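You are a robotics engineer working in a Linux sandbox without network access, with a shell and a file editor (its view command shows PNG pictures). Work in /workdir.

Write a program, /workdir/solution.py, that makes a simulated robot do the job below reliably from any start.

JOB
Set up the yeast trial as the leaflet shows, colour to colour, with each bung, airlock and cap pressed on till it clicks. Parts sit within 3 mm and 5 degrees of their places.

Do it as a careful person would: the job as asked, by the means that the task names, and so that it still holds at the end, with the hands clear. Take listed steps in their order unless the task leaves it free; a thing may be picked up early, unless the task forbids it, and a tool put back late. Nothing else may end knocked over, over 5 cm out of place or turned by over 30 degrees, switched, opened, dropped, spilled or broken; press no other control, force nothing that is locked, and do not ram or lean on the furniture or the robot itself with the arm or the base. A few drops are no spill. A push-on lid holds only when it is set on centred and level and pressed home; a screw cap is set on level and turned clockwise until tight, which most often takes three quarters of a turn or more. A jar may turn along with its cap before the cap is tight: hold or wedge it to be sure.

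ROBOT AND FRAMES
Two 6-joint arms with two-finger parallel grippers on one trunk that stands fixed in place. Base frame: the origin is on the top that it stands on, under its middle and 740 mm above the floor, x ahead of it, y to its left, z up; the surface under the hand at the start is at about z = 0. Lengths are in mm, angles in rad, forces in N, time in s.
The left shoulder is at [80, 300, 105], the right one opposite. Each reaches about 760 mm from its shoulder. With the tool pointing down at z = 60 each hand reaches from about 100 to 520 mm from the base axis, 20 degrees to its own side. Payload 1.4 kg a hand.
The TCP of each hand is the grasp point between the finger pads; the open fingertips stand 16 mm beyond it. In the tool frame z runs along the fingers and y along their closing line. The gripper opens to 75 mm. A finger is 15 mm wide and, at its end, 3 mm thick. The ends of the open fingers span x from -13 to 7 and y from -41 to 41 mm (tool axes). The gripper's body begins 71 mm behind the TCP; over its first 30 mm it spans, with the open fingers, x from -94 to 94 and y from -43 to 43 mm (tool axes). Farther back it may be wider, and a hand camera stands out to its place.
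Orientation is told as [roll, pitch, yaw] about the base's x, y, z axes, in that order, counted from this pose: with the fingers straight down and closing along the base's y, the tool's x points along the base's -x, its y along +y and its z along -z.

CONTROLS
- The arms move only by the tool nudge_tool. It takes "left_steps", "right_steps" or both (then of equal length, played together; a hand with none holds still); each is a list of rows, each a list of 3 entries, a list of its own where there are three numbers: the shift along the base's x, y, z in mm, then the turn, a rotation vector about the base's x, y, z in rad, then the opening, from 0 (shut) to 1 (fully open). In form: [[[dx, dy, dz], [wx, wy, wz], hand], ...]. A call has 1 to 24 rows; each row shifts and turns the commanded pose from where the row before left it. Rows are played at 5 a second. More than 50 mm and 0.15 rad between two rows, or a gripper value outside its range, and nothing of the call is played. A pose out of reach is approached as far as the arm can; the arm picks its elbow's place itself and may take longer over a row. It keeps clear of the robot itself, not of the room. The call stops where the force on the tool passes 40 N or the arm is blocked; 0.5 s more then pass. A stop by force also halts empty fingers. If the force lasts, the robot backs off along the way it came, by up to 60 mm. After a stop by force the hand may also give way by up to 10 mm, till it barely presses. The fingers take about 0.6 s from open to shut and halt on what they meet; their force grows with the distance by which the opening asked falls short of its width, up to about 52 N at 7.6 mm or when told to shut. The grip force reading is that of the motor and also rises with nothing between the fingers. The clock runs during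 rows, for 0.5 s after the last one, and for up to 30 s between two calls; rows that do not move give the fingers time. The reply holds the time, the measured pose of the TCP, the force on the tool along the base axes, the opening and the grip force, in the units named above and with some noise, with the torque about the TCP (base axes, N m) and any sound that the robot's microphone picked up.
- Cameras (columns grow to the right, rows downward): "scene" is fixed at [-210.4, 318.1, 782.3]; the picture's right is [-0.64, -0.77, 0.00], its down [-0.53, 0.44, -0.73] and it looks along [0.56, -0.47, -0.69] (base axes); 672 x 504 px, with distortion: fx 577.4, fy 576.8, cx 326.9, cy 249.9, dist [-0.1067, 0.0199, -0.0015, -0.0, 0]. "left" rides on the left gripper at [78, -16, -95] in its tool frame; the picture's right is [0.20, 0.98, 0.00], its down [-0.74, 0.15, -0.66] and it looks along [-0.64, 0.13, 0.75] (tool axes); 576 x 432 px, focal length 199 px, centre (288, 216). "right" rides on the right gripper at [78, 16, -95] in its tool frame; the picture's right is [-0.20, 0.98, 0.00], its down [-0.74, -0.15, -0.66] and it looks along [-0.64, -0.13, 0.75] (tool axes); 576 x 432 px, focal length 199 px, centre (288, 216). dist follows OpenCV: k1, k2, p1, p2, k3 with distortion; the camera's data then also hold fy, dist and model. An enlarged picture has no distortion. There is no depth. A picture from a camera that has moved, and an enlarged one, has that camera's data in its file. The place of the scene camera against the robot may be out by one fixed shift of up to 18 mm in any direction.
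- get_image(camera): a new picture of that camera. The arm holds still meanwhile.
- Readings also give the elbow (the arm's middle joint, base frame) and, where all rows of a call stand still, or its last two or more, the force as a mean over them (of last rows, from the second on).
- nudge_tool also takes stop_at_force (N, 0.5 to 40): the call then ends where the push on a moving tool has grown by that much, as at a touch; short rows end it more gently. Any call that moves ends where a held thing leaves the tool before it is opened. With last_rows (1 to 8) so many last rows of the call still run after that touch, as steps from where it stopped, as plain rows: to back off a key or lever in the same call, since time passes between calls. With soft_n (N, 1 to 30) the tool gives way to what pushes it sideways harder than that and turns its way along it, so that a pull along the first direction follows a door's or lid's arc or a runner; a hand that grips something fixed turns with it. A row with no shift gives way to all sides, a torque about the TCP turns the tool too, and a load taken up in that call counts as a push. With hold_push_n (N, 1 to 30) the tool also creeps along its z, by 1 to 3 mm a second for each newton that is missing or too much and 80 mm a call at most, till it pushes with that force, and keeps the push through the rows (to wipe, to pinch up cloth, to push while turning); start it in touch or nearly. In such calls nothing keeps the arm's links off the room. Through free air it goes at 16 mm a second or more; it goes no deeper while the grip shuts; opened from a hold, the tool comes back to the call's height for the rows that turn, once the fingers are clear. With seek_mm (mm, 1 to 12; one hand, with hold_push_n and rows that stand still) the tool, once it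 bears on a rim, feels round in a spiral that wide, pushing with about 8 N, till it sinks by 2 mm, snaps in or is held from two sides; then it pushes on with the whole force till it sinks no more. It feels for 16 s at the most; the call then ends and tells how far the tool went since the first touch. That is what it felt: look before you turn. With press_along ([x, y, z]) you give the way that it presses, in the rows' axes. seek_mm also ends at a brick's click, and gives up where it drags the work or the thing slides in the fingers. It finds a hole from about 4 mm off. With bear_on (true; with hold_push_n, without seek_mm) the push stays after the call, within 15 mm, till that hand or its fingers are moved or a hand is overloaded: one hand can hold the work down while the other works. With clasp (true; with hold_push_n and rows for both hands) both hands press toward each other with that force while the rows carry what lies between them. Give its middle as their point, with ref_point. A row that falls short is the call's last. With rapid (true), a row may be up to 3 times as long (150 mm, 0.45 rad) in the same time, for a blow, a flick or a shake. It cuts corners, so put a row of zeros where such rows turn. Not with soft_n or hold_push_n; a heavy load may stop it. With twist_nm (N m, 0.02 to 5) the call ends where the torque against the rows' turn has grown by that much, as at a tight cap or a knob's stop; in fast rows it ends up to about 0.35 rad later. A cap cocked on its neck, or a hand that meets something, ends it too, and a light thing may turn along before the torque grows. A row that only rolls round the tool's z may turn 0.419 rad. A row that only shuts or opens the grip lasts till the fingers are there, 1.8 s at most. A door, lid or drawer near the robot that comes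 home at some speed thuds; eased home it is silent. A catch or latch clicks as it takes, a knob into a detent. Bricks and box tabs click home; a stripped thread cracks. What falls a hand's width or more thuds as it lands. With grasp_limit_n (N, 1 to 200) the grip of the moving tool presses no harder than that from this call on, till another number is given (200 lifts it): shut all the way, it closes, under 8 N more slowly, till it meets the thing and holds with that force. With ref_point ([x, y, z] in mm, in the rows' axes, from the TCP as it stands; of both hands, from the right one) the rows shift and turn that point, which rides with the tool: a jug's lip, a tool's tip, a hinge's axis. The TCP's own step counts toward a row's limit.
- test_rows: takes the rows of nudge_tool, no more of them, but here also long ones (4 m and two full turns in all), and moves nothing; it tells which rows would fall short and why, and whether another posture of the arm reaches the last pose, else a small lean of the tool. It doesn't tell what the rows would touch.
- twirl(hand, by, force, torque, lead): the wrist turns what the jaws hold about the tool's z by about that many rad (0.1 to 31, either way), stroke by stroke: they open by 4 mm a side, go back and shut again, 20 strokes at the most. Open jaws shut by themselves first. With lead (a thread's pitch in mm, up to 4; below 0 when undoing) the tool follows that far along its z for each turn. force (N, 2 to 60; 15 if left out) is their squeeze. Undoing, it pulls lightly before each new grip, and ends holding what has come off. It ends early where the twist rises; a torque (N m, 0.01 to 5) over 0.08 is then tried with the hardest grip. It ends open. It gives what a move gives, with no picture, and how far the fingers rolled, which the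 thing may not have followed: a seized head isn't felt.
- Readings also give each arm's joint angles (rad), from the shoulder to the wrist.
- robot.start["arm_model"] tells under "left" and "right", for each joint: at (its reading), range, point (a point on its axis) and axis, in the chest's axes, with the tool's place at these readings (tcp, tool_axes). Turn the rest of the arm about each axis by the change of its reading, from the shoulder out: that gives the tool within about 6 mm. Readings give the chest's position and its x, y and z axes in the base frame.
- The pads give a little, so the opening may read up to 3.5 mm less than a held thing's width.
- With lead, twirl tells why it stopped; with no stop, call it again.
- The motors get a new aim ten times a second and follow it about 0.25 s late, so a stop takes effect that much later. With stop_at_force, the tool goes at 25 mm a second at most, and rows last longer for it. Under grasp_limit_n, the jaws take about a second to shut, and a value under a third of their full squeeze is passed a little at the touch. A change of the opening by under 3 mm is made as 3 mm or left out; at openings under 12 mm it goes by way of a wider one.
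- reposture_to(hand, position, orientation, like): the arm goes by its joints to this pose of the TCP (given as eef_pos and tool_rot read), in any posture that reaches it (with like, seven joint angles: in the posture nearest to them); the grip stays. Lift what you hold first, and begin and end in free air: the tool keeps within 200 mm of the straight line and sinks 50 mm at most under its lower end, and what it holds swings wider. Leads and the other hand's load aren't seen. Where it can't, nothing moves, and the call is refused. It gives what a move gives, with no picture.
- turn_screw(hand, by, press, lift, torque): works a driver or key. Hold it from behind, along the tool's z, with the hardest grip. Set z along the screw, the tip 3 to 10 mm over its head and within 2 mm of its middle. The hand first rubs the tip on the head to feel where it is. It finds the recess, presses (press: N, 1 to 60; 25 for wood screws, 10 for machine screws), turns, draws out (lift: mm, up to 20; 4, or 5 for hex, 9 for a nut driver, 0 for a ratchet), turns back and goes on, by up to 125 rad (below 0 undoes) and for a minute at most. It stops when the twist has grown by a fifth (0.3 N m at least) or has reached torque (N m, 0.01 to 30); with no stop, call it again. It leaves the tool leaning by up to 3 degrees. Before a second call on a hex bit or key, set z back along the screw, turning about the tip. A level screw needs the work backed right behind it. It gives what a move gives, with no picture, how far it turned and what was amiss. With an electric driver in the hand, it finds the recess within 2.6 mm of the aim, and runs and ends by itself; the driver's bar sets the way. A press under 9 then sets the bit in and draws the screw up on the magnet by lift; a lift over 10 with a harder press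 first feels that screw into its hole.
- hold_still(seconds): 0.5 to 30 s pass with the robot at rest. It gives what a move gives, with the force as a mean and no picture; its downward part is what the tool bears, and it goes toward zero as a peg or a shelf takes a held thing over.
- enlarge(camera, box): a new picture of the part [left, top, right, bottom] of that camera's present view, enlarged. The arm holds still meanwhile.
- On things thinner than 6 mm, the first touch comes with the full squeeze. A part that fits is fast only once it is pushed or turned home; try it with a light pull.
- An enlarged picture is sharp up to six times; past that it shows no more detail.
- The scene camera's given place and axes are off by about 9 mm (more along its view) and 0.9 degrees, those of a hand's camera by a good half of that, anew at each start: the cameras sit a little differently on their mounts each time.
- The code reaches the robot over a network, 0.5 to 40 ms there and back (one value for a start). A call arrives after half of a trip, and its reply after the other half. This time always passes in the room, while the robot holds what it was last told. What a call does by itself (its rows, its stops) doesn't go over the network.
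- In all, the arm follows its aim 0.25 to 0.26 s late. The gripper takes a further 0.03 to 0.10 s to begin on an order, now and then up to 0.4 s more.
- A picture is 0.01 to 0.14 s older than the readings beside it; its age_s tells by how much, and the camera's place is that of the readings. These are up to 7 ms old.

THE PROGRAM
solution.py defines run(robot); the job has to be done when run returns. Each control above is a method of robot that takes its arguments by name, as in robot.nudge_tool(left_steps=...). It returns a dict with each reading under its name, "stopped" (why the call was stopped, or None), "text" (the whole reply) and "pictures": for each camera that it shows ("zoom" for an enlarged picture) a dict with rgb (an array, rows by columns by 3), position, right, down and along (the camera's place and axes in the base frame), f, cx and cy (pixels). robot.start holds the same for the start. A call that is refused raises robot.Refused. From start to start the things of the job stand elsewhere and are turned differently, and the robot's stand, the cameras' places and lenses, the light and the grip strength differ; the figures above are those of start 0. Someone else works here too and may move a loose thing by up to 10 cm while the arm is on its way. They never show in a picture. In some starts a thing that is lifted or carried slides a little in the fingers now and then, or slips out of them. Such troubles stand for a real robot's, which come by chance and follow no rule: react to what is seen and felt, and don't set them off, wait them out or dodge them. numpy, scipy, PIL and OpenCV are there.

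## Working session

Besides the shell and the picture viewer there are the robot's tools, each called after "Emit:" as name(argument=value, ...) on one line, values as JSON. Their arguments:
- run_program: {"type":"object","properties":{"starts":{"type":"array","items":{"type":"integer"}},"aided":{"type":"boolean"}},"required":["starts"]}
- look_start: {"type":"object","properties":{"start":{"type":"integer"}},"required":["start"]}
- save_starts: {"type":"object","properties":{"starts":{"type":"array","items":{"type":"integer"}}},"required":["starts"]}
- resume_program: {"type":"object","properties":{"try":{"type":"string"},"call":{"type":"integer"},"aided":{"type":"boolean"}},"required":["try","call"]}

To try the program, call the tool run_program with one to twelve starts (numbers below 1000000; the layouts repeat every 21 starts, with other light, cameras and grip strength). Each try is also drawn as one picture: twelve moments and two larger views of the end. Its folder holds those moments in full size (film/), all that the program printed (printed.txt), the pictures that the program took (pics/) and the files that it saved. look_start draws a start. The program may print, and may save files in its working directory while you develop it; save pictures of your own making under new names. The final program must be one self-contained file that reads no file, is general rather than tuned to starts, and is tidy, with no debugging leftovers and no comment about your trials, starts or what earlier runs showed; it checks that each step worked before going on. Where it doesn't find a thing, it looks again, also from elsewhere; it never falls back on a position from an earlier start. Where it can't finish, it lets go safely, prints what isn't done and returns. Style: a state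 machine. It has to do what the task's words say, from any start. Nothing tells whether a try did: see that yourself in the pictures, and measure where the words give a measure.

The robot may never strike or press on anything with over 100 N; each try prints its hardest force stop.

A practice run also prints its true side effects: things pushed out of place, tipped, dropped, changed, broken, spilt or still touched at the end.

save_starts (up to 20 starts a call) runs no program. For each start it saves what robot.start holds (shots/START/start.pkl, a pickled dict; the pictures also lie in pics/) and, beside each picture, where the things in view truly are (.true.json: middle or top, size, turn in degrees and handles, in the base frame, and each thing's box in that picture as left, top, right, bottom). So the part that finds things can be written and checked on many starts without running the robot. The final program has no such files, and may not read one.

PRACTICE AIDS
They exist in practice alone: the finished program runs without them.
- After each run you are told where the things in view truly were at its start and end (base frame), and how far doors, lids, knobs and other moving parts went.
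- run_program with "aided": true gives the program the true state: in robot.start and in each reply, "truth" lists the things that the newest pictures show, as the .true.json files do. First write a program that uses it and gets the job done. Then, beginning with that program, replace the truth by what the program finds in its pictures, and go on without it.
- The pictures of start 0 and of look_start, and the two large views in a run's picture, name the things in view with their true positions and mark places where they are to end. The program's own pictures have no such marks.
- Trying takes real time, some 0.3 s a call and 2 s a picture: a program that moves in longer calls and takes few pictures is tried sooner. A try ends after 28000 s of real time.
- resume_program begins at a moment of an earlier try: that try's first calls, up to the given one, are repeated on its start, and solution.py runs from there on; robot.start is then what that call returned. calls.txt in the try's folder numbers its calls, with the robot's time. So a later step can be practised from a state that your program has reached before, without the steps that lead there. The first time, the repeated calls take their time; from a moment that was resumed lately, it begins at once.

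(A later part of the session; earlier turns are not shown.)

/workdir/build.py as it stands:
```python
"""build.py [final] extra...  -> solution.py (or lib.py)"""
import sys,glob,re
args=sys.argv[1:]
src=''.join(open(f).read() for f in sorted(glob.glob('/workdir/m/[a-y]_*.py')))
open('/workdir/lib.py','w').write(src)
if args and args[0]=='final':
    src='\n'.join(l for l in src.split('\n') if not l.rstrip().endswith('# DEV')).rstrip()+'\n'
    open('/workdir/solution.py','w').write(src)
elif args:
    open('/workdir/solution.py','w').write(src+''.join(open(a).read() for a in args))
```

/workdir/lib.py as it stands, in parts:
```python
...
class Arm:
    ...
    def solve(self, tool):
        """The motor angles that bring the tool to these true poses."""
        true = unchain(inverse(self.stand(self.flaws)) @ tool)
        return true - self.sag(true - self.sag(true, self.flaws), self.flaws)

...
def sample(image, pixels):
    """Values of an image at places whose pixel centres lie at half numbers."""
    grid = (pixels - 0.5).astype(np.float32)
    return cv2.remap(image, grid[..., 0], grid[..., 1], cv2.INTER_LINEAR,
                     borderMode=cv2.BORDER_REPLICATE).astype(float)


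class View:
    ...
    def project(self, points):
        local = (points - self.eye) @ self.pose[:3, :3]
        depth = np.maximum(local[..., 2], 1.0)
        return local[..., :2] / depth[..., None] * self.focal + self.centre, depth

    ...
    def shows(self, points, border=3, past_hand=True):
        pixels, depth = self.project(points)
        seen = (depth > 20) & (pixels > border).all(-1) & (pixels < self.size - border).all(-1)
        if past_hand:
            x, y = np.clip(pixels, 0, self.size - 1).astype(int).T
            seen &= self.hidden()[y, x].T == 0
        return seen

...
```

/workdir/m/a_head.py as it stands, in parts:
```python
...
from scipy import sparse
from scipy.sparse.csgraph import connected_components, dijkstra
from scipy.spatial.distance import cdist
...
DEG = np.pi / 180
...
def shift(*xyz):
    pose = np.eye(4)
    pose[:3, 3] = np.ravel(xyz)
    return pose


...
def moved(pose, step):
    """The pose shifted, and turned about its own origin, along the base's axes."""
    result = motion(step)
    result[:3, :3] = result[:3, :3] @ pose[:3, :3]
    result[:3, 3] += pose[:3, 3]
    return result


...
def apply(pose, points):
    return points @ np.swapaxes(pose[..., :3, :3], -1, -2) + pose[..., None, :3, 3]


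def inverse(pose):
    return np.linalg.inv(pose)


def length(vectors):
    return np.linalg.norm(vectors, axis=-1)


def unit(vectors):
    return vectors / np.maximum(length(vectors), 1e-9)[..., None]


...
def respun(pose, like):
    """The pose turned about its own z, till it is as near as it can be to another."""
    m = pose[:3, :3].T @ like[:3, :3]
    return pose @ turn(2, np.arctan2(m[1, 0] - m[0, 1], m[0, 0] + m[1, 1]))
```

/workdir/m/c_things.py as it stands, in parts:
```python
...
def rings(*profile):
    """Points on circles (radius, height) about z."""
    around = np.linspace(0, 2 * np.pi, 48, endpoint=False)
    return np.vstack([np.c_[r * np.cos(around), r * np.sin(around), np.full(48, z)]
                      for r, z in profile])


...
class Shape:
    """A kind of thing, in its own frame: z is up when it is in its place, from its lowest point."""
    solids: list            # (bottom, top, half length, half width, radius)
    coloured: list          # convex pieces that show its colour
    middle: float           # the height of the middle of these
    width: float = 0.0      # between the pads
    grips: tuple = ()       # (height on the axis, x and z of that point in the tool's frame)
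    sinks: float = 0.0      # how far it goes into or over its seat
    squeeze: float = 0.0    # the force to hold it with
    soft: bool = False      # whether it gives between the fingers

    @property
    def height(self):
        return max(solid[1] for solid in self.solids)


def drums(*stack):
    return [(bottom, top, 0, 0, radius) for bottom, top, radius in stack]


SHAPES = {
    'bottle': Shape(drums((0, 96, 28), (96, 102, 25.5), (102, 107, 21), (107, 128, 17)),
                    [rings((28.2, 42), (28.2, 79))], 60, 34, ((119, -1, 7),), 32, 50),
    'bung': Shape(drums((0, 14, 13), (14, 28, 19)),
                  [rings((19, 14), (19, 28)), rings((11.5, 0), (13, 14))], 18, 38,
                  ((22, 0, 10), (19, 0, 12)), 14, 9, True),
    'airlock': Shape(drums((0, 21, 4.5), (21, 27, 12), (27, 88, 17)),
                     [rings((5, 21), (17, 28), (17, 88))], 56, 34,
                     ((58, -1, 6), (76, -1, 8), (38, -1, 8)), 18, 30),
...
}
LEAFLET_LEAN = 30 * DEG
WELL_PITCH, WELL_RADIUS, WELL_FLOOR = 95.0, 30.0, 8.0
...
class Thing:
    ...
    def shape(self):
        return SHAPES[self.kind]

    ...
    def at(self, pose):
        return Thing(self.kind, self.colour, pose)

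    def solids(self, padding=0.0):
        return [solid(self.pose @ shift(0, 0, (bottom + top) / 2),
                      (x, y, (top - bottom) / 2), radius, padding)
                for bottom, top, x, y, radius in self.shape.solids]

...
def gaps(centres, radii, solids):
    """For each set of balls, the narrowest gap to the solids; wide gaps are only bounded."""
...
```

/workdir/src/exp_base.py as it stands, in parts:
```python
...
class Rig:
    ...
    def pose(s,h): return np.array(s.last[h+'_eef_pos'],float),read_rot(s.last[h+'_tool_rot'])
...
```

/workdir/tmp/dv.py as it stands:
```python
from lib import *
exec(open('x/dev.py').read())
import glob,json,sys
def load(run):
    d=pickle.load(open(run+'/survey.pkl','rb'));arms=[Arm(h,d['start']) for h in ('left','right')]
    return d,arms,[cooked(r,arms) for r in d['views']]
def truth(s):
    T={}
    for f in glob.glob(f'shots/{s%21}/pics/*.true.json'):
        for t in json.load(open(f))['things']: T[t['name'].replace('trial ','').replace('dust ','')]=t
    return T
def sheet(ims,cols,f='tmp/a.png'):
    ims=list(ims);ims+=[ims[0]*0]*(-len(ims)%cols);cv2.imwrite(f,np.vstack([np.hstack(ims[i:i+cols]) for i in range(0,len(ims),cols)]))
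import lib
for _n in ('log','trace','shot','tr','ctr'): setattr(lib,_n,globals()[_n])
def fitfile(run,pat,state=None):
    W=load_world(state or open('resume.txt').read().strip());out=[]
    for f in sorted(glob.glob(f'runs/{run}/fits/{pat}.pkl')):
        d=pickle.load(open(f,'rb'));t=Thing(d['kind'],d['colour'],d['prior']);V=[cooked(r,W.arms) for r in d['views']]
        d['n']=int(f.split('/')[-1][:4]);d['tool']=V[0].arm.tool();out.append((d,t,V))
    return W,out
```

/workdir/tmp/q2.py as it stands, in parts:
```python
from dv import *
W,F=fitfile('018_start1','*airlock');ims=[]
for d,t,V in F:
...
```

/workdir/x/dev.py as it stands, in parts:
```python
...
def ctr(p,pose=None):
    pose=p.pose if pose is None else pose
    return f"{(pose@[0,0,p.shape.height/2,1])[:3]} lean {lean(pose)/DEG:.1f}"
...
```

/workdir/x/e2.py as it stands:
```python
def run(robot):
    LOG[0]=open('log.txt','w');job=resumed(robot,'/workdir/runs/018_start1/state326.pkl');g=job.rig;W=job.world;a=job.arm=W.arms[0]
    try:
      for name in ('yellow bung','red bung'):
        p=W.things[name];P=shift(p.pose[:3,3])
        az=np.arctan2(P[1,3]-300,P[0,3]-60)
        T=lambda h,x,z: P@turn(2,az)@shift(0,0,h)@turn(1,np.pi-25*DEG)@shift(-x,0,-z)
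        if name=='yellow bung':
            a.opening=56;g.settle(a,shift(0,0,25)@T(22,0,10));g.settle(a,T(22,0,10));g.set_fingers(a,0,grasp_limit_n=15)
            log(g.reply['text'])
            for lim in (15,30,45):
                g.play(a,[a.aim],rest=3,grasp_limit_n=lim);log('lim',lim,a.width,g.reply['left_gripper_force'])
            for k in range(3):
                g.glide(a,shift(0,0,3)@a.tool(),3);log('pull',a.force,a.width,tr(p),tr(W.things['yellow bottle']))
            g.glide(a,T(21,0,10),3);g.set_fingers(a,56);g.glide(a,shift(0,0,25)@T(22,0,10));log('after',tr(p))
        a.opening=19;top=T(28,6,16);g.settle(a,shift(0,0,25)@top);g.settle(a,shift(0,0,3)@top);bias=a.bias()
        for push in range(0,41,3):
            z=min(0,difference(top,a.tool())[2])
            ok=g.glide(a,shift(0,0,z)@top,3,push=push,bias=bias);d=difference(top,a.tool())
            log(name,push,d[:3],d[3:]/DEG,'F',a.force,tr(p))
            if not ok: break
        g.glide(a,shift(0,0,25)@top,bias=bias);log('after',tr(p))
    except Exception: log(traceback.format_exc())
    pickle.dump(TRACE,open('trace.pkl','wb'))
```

View /workdir/tmp/a.png

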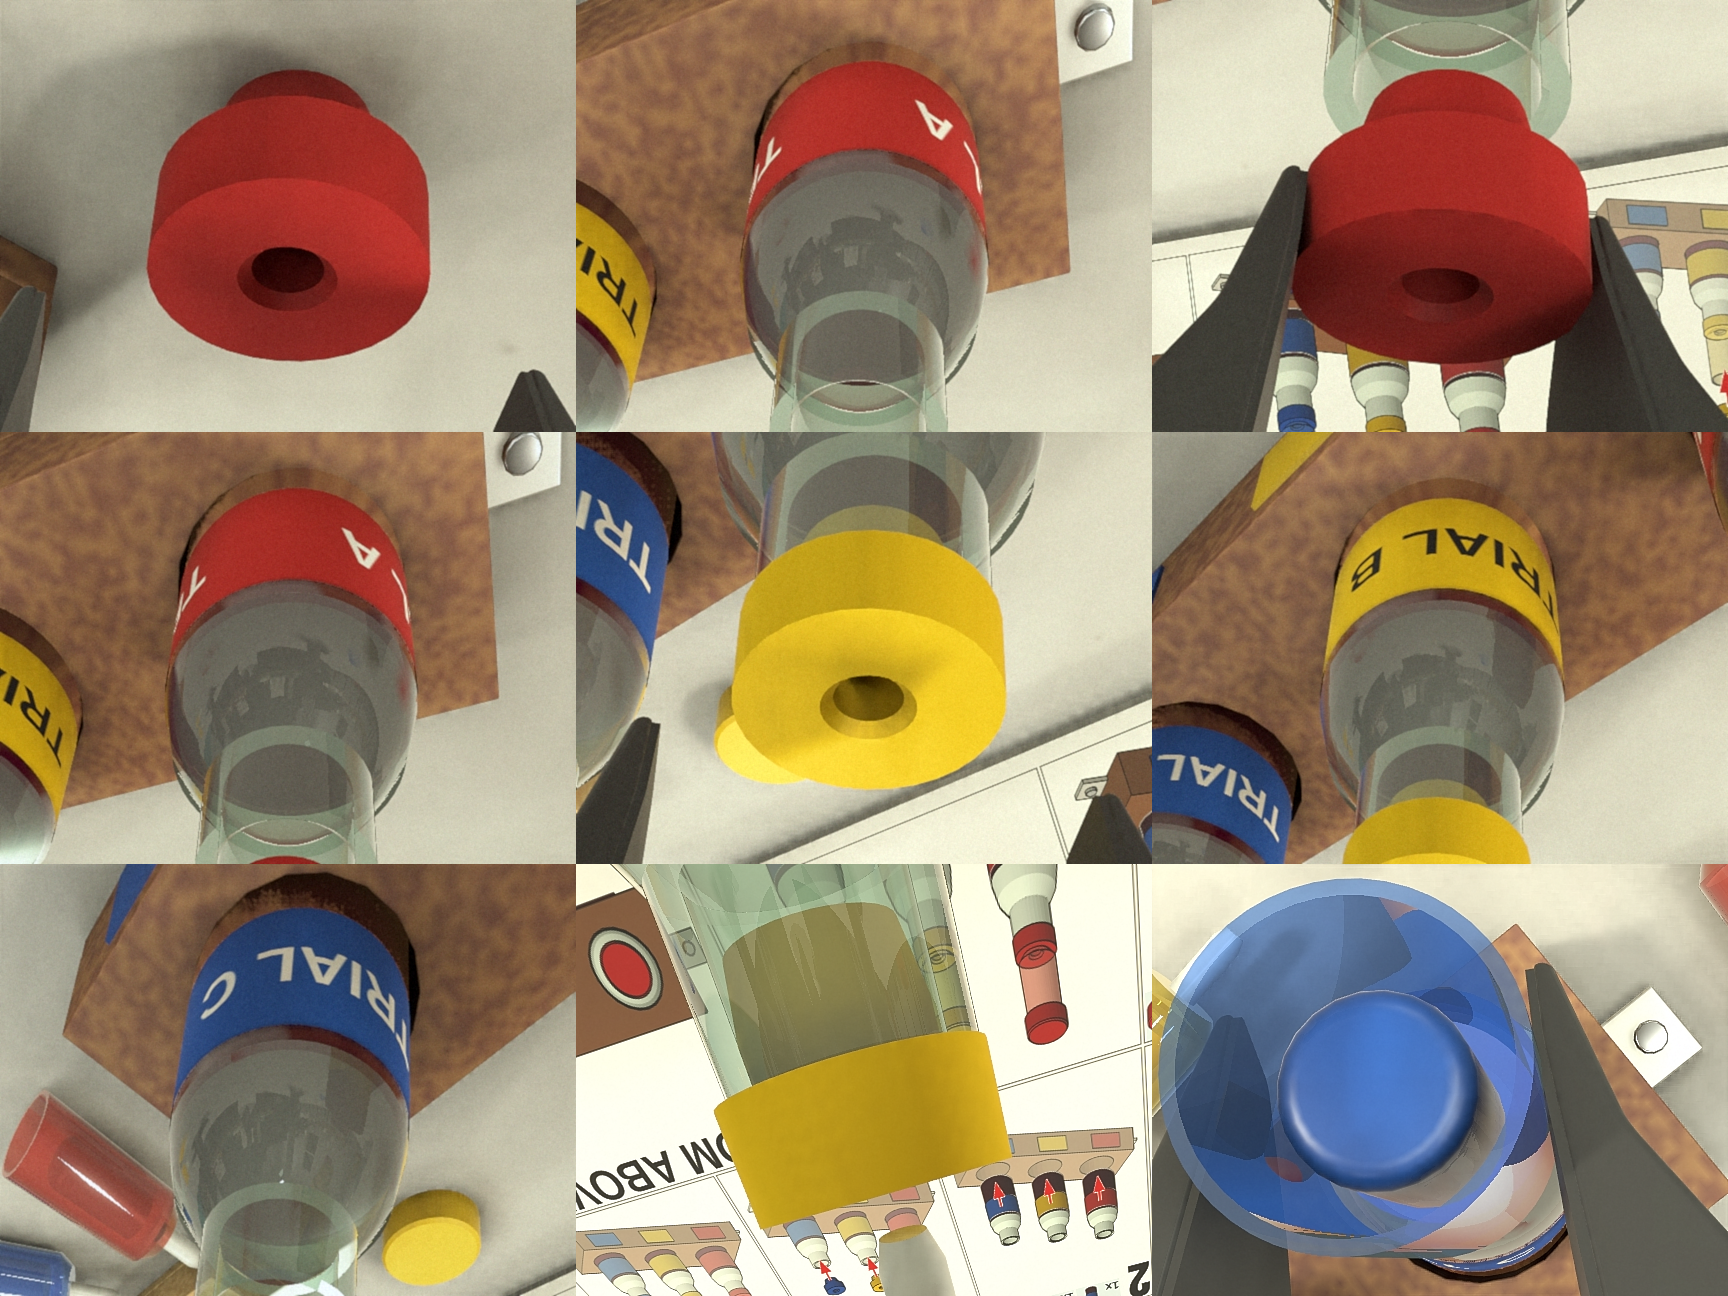

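```bash
cd /workdir && cat x/e2.py | head -70; python3 - <<'E'
import re
p='m/c_things.py';s=open(p).read()
s=s.replace("""    soft: bool = False      # whether it gives between the fingers
""","""    soft: bool = False      # whether it gives between the fingers
    profile: tuple = ()     # lines of (radius, height) that give its skin when turned about z
""")
s=s.replace("""LEAFLET_LEAN =""","""SHAPES['bottle'].profile = ([(28.2, 42), (28.2, 79)], [(17, 107), (17, 128), (13.5, 128)], [(13.5, 107)])
SHAPES['bung'].profile = ([(11.5, 0), (13, 14), (19, 14), (19, 28), (6.5, 28), (4.7, 26)],)
SHAPES['airlock'].profile = ([(3, 0), (4.5, 4), (4.5, 23), (12, 23), (17, 29), (17, 88), (15.4, 88)], [(11, 31), (11, 68)])
SHAPES['cap'].profile = ([(20.4, 0), (20.4, 14.8), (19.2, 16)],)
LEAFLET_LEAN =""")
open(p,'w').write(s)
E
cat > m/da_wire.py <<'E'


# ---------------------------------------------------------------- close measurement

def wireframe(thing, pose, view):
    """Points on the rims and limbs of a round part that a view sees, and the normal at each."""
    eye, spots, ahead = apply(inverse(pose), view.eye)[0], [], []
    tags = []  # DEV
    for n, line in enumerate(thing.shape.profile):
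        for k, (r, z) in enumerate(line):
            around = np.linspace(0, 2 * np.pi, int(2 * r) + 20, endpoint=False)
            spots += [(r, angle, z) for angle in around]
            ahead += [(r, angle + 0.01, z) for angle in around]
            tags += [(n, k, k, 0)] * len(around)  # DEV
        for k, ((r, z), (next_r, next_z)) in enumerate(itertools.pairwise(line)):
            slope = (next_r - r) / (next_z - z + 1e-9)
            grazing = (r + slope * (eye[2] - z)) / length(eye[:2])
            for side in (1, -1) if abs(grazing) < 1 else ():
                angle = np.arctan2(eye[1], eye[0]) + side * np.arccos(grazing)
                rises = np.arange(0.7, next_z - z, 1.4)
                spots += [(r + slope * rise, angle, z + rise) for rise in rises]
                ahead += [(r + slope * rise, angle, z + rise) for rise in rises + 0.1]
                tags += [(n, k, k + 1, rise / (next_z - z)) for rise in rises]  # DEV
    points, ahead = (apply(pose, np.c_[r * np.cos(angle), r * np.sin(angle), z])
                     for r, angle, z in (np.transpose(spots), np.transpose(ahead)))
    held = view.arm.held
    seen = view.shows(points, past_hand=thing is not held)
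    blocking = [each for part in (thing.at(pose), *([held] if held and held is not thing else []))
                if part.shape.soft or part is held for each in part.solids()]
    if blocking:
        sight = points[:, None] + unit(view.eye - points)[:, None] * np.arange(3, 60, 3)[:, None]
        seen &= gaps(sight, 0, blocking) > -0.3
    if thing is held and thing.shape.soft:
        seen &= np.abs(apply(inverse(held.pose @ view.arm.grasp), points)[:, 1]) < view.opening / 2 - 1
    along = unit(view.project(ahead)[0] - view.project(points)[0])
    wireframe.tags = np.array(tags)[seen]  # DEV
    return points[seen], along[seen, ::-1] * (1, -1)


def edge_strengths(view, points, normals, offsets):
    """From 0 to 1: how clear an edge there is at offsets (mm) along each normal."""
    pixels, depth = view.project(points)
    scale = (view.focal / depth)[:, None, None]
    probes = pixels[:, None] + scale * offsets[:, None] * normals[:, None]
    along = scale * normals[:, None, ::-1] * (1, -1)
    image = cv2.GaussianBlur(np.sqrt(view.rgb + np.float32(10)), (0, 0), 0.8)
    rgb = np.mean([sample(image, probes + step * along) for step in np.linspace(-0.7, 0.7, 5)], 0)
    slope = gaussian_filter1d(rgb, max(1.0, 0.8 / (scale.mean() * EDGE_STEP)), axis=1, order=1)
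    contrast = length(slope)
    sharp = np.maximum(contrast - median_filter(contrast, (1, 15)), 0)
    sharp *= contrast == maximum_filter1d(contrast, 3)
    return sharp**2 / (sharp**2 + (2 * np.median(contrast) + 0.02) ** 2)


EDGE_STEP = 0.1


def align(thing, view, spread, axes=np.eye(3), pose=None):
    """Moves a round part's wireframe onto the edges in a close view, from many beginnings.

    spread is how far its middle may be off along, and about, the axes.
    Gives the pose and the share of the wireframe that was found.
    """
    start = (thing.pose if pose is None else pose) @ shift(0, 0, thing.shape.middle)
    basis = np.kron(np.eye(2), axes) * spread
    best, random = np.zeros(6), np.random.default_rng(0)
    for reach, count, scatter in ((12, 300, 1.0), (4, 60, 0.3), (2, 1, 0.0)):
        middle = moved(start, basis @ best)
        points, normals = wireframe(thing, middle @ shift(0, 0, -thing.shape.middle), view)
        if len(points) < 30:
            return thing.pose, 0.0
        pixels = view.project(points)[0]
        inward = -(normals * (pixels - view.centre)).sum(1) / view.focal
        by_shift = np.c_[normals, inward] @ view.pose[:3, :3].T
        slopes = np.c_[by_shift, np.cross(points - middle[:3, 3], by_shift)] @ basis
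        offsets = np.arange(-reach, reach, EDGE_STEP)
        strengths, rows = edge_strengths(view, points, normals, offsets), np.arange(len(points))
        trials = best + scatter * random.normal(size=(count, 6)) * (np.arange(count) > 0)[:, None]
        for blur in (1.2, 0.6, 0.3, 0.2)[0 if count > 1 else 2:]:
            bell = np.exp(-0.5 * ((offsets - offsets[:, None]) / blur) ** 2)
            mass = strengths @ bell + 1e-9
            nearest, worth = (strengths * offsets) @ bell / mass, np.minimum(mass, 1)
            for _ in range(4):
                columns = np.clip(np.rint(((trials - best) @ slopes.T + reach) / EDGE_STEP),
                                  0, len(offsets) - 1).astype(int)
                weighted = worth[rows, columns][:, None] * slopes.T * (150 / len(points) / blur**2)
                pull = weighted @ (nearest[rows, columns] + slopes @ best)[..., None]
                trials = np.linalg.solve(weighted @ slopes + np.eye(6), pull)[..., 0]
        scores = worth[rows, columns].mean(1)
        winner = np.argmax(150 * scores - 0.5 * length(trials) ** 2)
        best = trials[winner]
    return respun(moved(start, basis @ best), start) @ shift(0, 0, -thing.shape.middle), scores[winner]
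E
sed -i 's/^from scipy.sparse.csgraph/from scipy.ndimage import gaussian_filter1d, maximum_filter1d, median_filter\nfrom scipy.sparse.csgraph/' m/a_head.py
sed -i "s#m/\[a-y\]_\*.py#m/[a-y]*_*.py#" build.py
cat >> x/dev.py <<'E'
def wire(thing,v,pose,size=400):
    P,N=wireframe(thing,pose,v);img=cv2.resize(v.rgb[...,::-1],(size*4//3,size),interpolation=cv2.INTER_AREA);s=size/v.size[1]
    if len(P):
        o=np.arange(-1.5,1.5,.1);S=(edge_strengths(v,P,N,o)*(np.abs(o)<.31)).max(1)
        for p,k in zip(v.project(P)[0],S): cv2.circle(img,((p*s-.5)*16).astype(int).tolist(),20,(0,255,0) if k>.4 else (255,0,255),-1,cv2.LINE_AA,4)
    return img
E
cat > tmp/q4.py <<'E'
from dv import *
W,F=fitfile('018_start1','*airlock');ims=[]
for d,t,V in F:
    v=V[-1];v.arm.held=t if d['held'] else None;t0=time.time()
    if d['held']: v.arm.grasp=inverse(t.pose)@d['tool'];pose,sc=align(t,v,np.array([4,1,4,DEG,6*DEG,DEG]),d['tool'][:3,:3])
    else: pose,sc=align(t,v,np.array([4,4,1.5,DEG,DEG,4*DEG]))
    T=d['truth'].get(str(t));print(d['n'],t,d['held'],round(sc,2),ctr(t,pose),T and (T['centre'],T['tilt'],T['yaw']),round(time.time()-t0,2))
    if d['n'] in (387,390,397,402,407,436,439,452,457,488,491,507):
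        im=wire(t,v,pose,320);cv2.putText(im,str(d['n']),(2,12),0,.5,(255,255,255));ims.append(im)
sheet(ims,4)
E
ls m; ./py tmp/q4.py
```

```text
def run(robot):
    LOG[0]=open('log.txt','w');job=resumed(robot,'/workdir/runs/018_start1/state326.pkl');g=job.rig;W=job.world;a=job.arm=W.arms[0]
    try:
      for name in ('yellow bung','red bung'):
        p=W.things[name];P=shift(p.pose[:3,3])
        az=np.arctan2(P[1,3]-300,P[0,3]-60)
        T=lambda h,x,z: P@turn(2,az)@shift(0,0,h)@turn(1,np.pi-25*DEG)@shift(-x,0,-z)
        if name=='yellow bung':
            a.opening=56;g.settle(a,shift(0,0,25)@T(22,0,10));g.settle(a,T(22,0,10));g.set_fingers(a,0,grasp_limit_n=15)
            log(g.reply['text'])
            for lim in (15,30,45):
                g.play(a,[a.aim],rest=3,grasp_limit_n=lim);log('lim',lim,a.width,g.reply['left_gripper_force'])
            for k in range(3):
                g.glide(a,shift(0,0,3)@a.tool(),3);log('pull',a.force,a.width,tr(p),tr(W.things['yellow bottle']))
            g.glide(a,T(21,0,10),3);g.set_fingers(a,56);g.glide(a,shift(0,0,25)@T(22,0,10));log('after',tr(p))
        a.opening=19;top=T(28,6,16);g.settle(a,shift(0,0,25)@top);g.settle(a,shift(0,0,3)@top);bias=a.bias()
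        for push in range(0,41,3):
            z=min(0,difference(top,a.tool())[2])
            ok=g.glide(a,shift(0,0,z)@top,3,push=push,bias=bias);d=difference(top,a.tool())
            log(name,push,d[:3],d[3:]/DEG,'F',a.force,tr(p))
            if not ok: break
        g.glide(a,shift(0,0,25)@top,bias=bias);log('after',tr(p))
    except Exception: log(traceback.format_exc())
    pickle.dump(TRACE,open('trace.pkl','wb'))
a_head.py
b_arm.py
c_things.py
d_view.py
da_wire.py
e_calib.py
f_find.py
g_plan.py
h_robot.py
i_survey.py
j_grasp.py
k_job.py
387 yellow airlock False 0.29 [ 238.3 -320.9   17. ] lean 90.9 ([226.0, -321.0, 17.0], 90, 173.0) 0.35
390 yellow airlock False 0.34 [ 239.6 -320.8   16.7] lean 90.5 ([226.0, -321.0, 17.0], 90, 173.0) 0.33
397 yellow airlock True 0.32 [ 235.7 -320.    68.8] lean 91.3 ([223.0, -320.0, 68.0], 91, -41.0) 0.33
402 yellow airlock True 0.31 [375.7   1.  205.5] lean 5.8 ([363.0, 1.0, 204.0], 5, -179.0) 0.32
407 yellow airlock True 0.32 [373.7   2.5 199.6] lean 10.2 ([360.0, 3.0, 198.0], 10, -179.0) 0.32
426 yellow airlock True 0.23 [384.3   1.1 179.7] lean 4.3 ([370.0, 1.0, 193.0], 13, 179.0) 0.31
431 yellow airlock False 0.16 [381.4   2.9 175.4] lean 1.1 ([462.0, -38.0, 17.0], 90, -171.0) 0.29
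436 blue airlock False 0.34 [ 384.  -284.3   17.5] lean 89.8 ([372.0, -285.0, 17.0], 90, -60.0) 0.36
439 blue airlock False 0.37 [ 384.8 -284.7   17.2] lean 89.8 ([372.0, -285.0, 17.0], 90, -60.0) 0.37
452 blue airlock True 0.4 [ 370.2 -292.1   64.4] lean 88.6 ([357.0, -291.0, 64.0], 89, -61.0) 0.38
457 blue airlock True 0.31 [ 390.  -104.7  215.3] lean 2.6 ([377.0, -106.0, 216.0], 3, 17.0) 0.35
462 blue airlock True 0.35 [ 386.1 -103.9  208.1] lean 4.2 ([373.0, -105.0, 208.0], 5, 17.0) 0.35
477 blue airlock True 0.4 [ 395.7 -106.8  171.6] lean 4.5 ([381.0, -106.0, 177.0], 3, 18.0) 0.38
482 blue airlock False 0.1 [ 390.9 -108.4  181.9] lean 2.1 ([365.0, -89.0, 174.0], 12, 18.0) 0.37
488 red airlock False 0.33 [ 391.6 -207.9   16.9] lean 89.9 ([379.0, -209.0, 17.0], 90, -94.0) 0.39
491 red airlock False 0.36 [ 392.1 -209.6   16.6] lean 89.8 ([379.0, -209.0, 17.0], 90, -94.0) 0.38
504 red airlock False 0.34 [ 391.6 -208.5   17. ] lean 89.8 ([379.0, -209.0, 17.0], 90, -94.0) 0.39
507 red airlock False 0.36 [ 392.1 -209.3   16.5] lean 89.8 ([379.0, -209.0, 17.0], 90, -94.0) 0.39
520 red airlock False 0.33 [ 391.7 -208.7   17. ] lean 89.9 ([379.0, -209.0, 17.0], 90, -94.0) 0.39
523 red airlock False 0.36 [ 392.3 -209.5   16.5] lean 89.8 ([379.0, -209.0, 17.0], 90, -94.0) 0.38
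540 red airlock False 0.38 [ 392.3 -207.2   17.7] lean 89.9 ([379.0, -209.0, 17.0], 90, -94.0) 0.37
543 red airlock False 0.37 [ 392.2 -207.7   17.4] lean 89.9 ([379.0, -209.0, 17.0], 90, -94.0) 0.37
```

View /workdir/tmp/a.png

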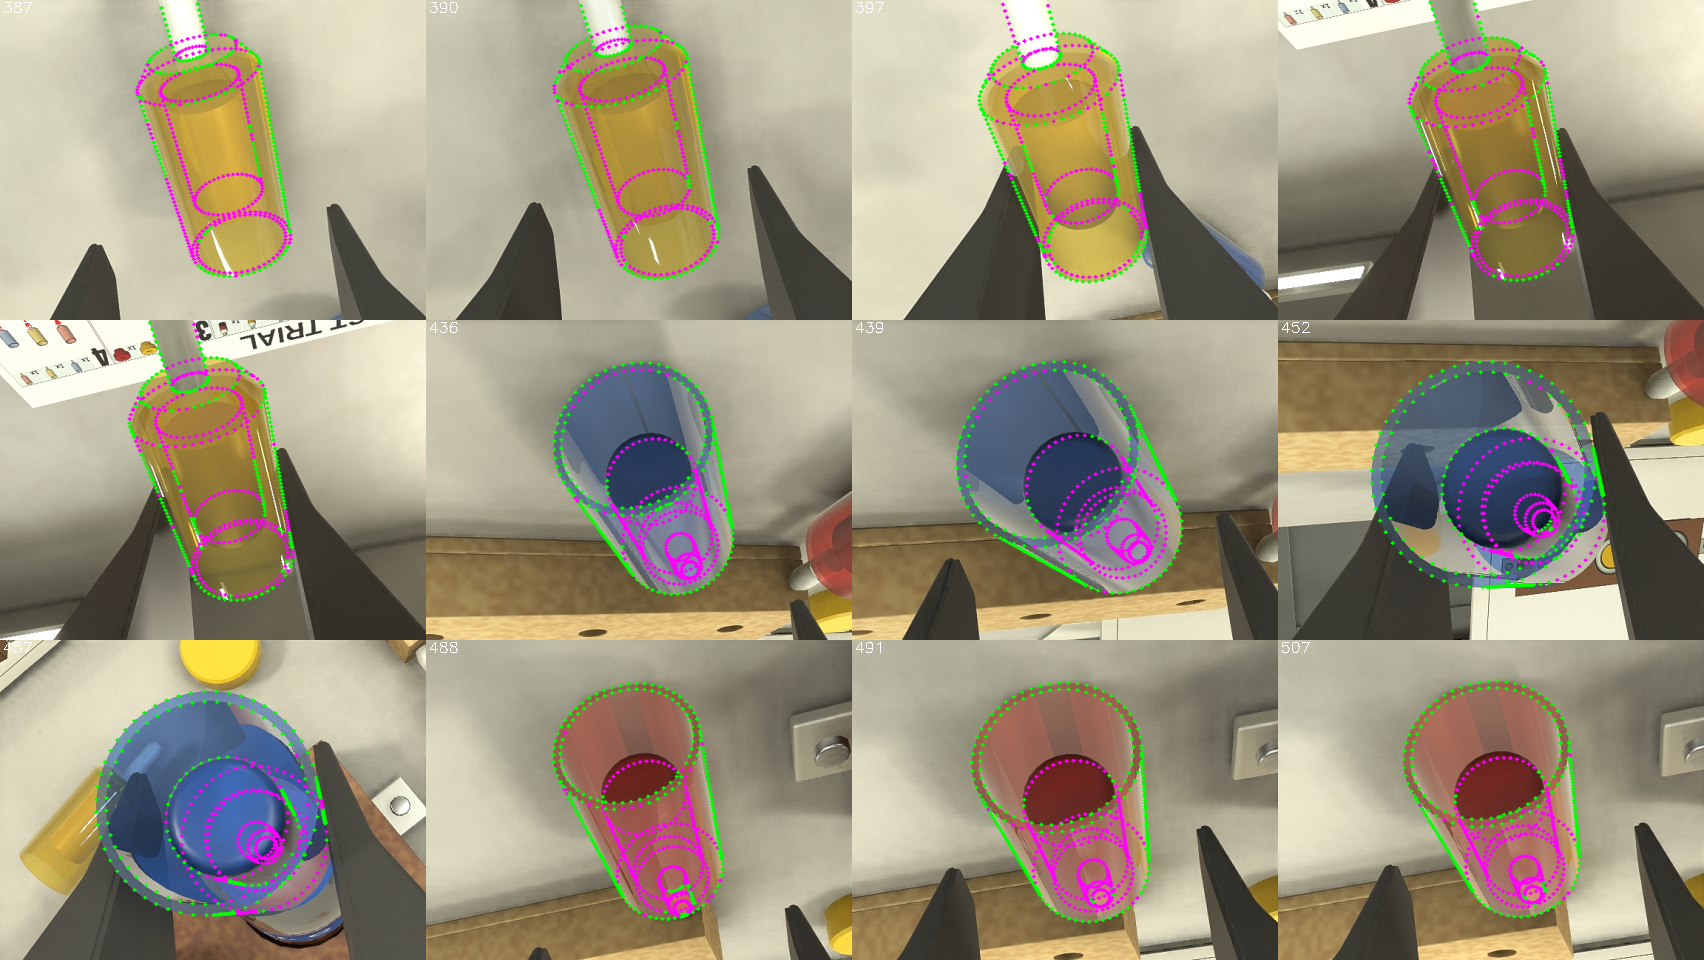

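```bash
cd /workdir && cat > tmp/q5.py <<'E'
from dv import *
kind=sys.argv[1];S=SHAPES[kind];D=[]
for run in sys.argv[2].split(','):
  W,F=fitfile(run,'*'+kind)
  for d,t,V in F:
    v=V[-1];v.arm.held=t if d['held'] else None
    if d['held']: v.arm.grasp=inverse(t.pose)@d['tool'];sp=(np.array([4,1,4,DEG,6*DEG,DEG]),d['tool'][:3,:3])
    else: sp=(np.array([4,4,1.5,DEG,DEG,4*DEG]),np.eye(3))
    pose,sc=align(t,v,*sp)
    if sc>.26: D.append([t,v,sp,pose,v.arm.held,v.arm.grasp])
print(len(D))
def use(e): e[1].arm.held,e[1].arm.grasp=e[4],e[5]
prof=S.profile;ims=[]
# heat map of circle evidence over (r,z)
R=np.arange(1,S.width/2+14 if kind=='bottle' else S.width/2+2,.1);Z=np.arange(-2 if kind!='bottle' else 30,S.height+3,.25);H=np.zeros((len(Z),len(R)))
for e in D:
    use(e);t,v,sp,pose=e[:4];img=cv2.GaussianBlur(np.sqrt(v.rgb+np.float32(10)),(0,0),.8);gx=cv2.Sobel(img,-1,1,0);gy=cv2.Sobel(img,-1,0,1)
    a=np.linspace(0,2*np.pi,60,endpoint=False);r,z=np.meshgrid(R,Z);r=r.ravel()[:,None];z=z.ravel()[:,None]
    f=lambda a:v.project((np.stack([r*np.cos(a),r*np.sin(a),z+0*a],-1))@pose[:3,:3].T+pose[:3,3])[0]
    p=f(a);n=unit(f(a+.01)-p)[...,::-1]*(1,-1);ok=(p>2).all(-1)&(p<v.size-2).all(-1);sh=(-1,600,2)
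    def smp(g):
        q=p.reshape(len(Z),-1,2);return sample(g,q).reshape(p.shape[:2]+(3,))
    X,Y=smp(gx),smp(gy);g=np.maximum(length(X*n[...,:1]+Y*n[...,1:])-3*length(X*n[...,1:]-Y*n[...,:1]),0);H+=((g**2/(g**2+2.0**2))*ok).mean(1).reshape(H.shape)
H/=len(D);im=cv2.applyColorMap(cv2.resize((H/H.max()*255).astype('u1').T,(len(Z)*(4 if len(Z)>200 else 8),len(R)*2*(1 if len(Z)>200 else 2)),interpolation=cv2.INTER_LINEAR),cv2.COLORMAP_TURBO)
for l in prof:
    for r,z in l: cv2.circle(im,(int(((z-Z[0])/.25+.5)*im.shape[1]/len(Z)),int(((r-R[0])/.1+.5)*im.shape[0]/len(R))),5,(255,255,255),1)
cv2.imwrite('tmp/a.png',im)
from scipy.ndimage import maximum_filter
pk=np.argwhere((H==maximum_filter(H,(11,15)))&(H>.3*H.max()))
print([(round(R[j],1).item(),round(Z[i],2).item(),round(H[i,j],2).item()) for i,j in pk])
E
time ./py tmp/q5.py airlock 018_start1
```

```text
19
[(17.0, 29.0, 0.25), (10.3, 71.75, 0.45), (15.5, 88.0, 0.48), (17.0, 88.0, 0.66)]
real	0m48.574s
user	0m38.089s
sys	0m11.548s
```

View /workdir/tmp/a.png

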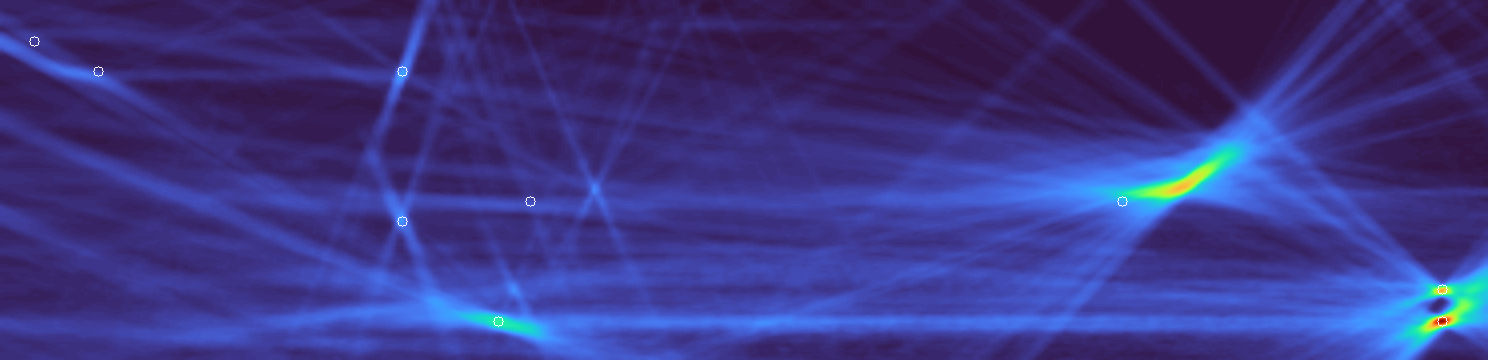

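```bash
cd /workdir && python3 - <<'E'
p='m/c_things.py';s=open(p).read()
s=s.replace("([(3, 0), (4.5, 4), (4.5, 23), (12, 23), (17, 29), (17, 88), (15.4, 88)], [(11, 31), (11, 68)])","([(3.3, 0), (4.5, 3), (4.5, 23), (12, 23), (17, 29), (17, 88), (15.5, 88)], [(10.4, 35), (10.4, 71.8)])")
s=s.replace("drums((0, 21, 4.5), (21, 27, 12), (27, 88, 17))","drums((0, 23, 4.5), (23, 29, 12.5), (29, 88, 17))").replace("[rings((5, 21), (17, 28), (17, 88))]","[rings((10, 23), (17, 29), (17, 88))]")
open(p,'w').write(s)
p='m/da_wire.py';s=open(p).read()
a=s.index("    blocking = [");b=s.index("    if thing is held and")
s=s[:a]+"""    sight = points[:, None] + unit(view.eye - points)[:, None] * np.arange(3, 60, 3)[:, None]
    own = thing.at(pose).solids()
    seen &= (gaps(sight, 0, own) > -0.3) | (gaps(points[:, None], 0, own) < -3)
    if held and held is not thing:
        seen &= gaps(sight, 0, held.solids()) > 0
"""+s[b:]
open(p,'w').write(s)
E
sed -i 's/np.arange(1,S.width\/2+14 if/np.arange(8 if kind=="bottle" else 1,S.width\/2+14 if/; s/for d,t,V in F:/for d,t,V in F[:int(sys.argv[3])]:/' tmp/q5.py
./py tmp/q5.py bung 018_start1 19 && cp tmp/a.png tmp/b.png && ./py tmp/q5.py bottle 018_start1,016_start1 10 && python3 -c "
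import cv2,numpy as np
a,b=cv2.imread('tmp/a.png'),cv2.imread('tmp/b.png');w=max(a.shape[1],b.shape[1]);cv2.imwrite('tmp/a.png',np.vstack([np.pad(i,((0,4),(0,w-i.shape[1]),(0,0))) for i in (b,a)]))"
```

```text
19
[(11.0, -0.5, 0.36), (18.9, 13.75, 0.35), (4.9, 26.25, 0.6), (6.8, 28.0, 0.58), (19.0, 28.0, 0.61)]
18
[(28.3, 42.25, 0.43), (28.3, 55.25, 0.18), (28.4, 60.25, 0.15), (28.2, 66.0, 0.23), (28.2, 78.75, 0.42), (27.6, 82.25, 0.46), (26.3, 83.25, 0.26), (25.2, 95.25, 0.23), (22.7, 95.75, 0.16), (15.1, 104.75, 0.2), (13.2, 107.5, 0.44), (17.2, 107.5, 0.33)]
```

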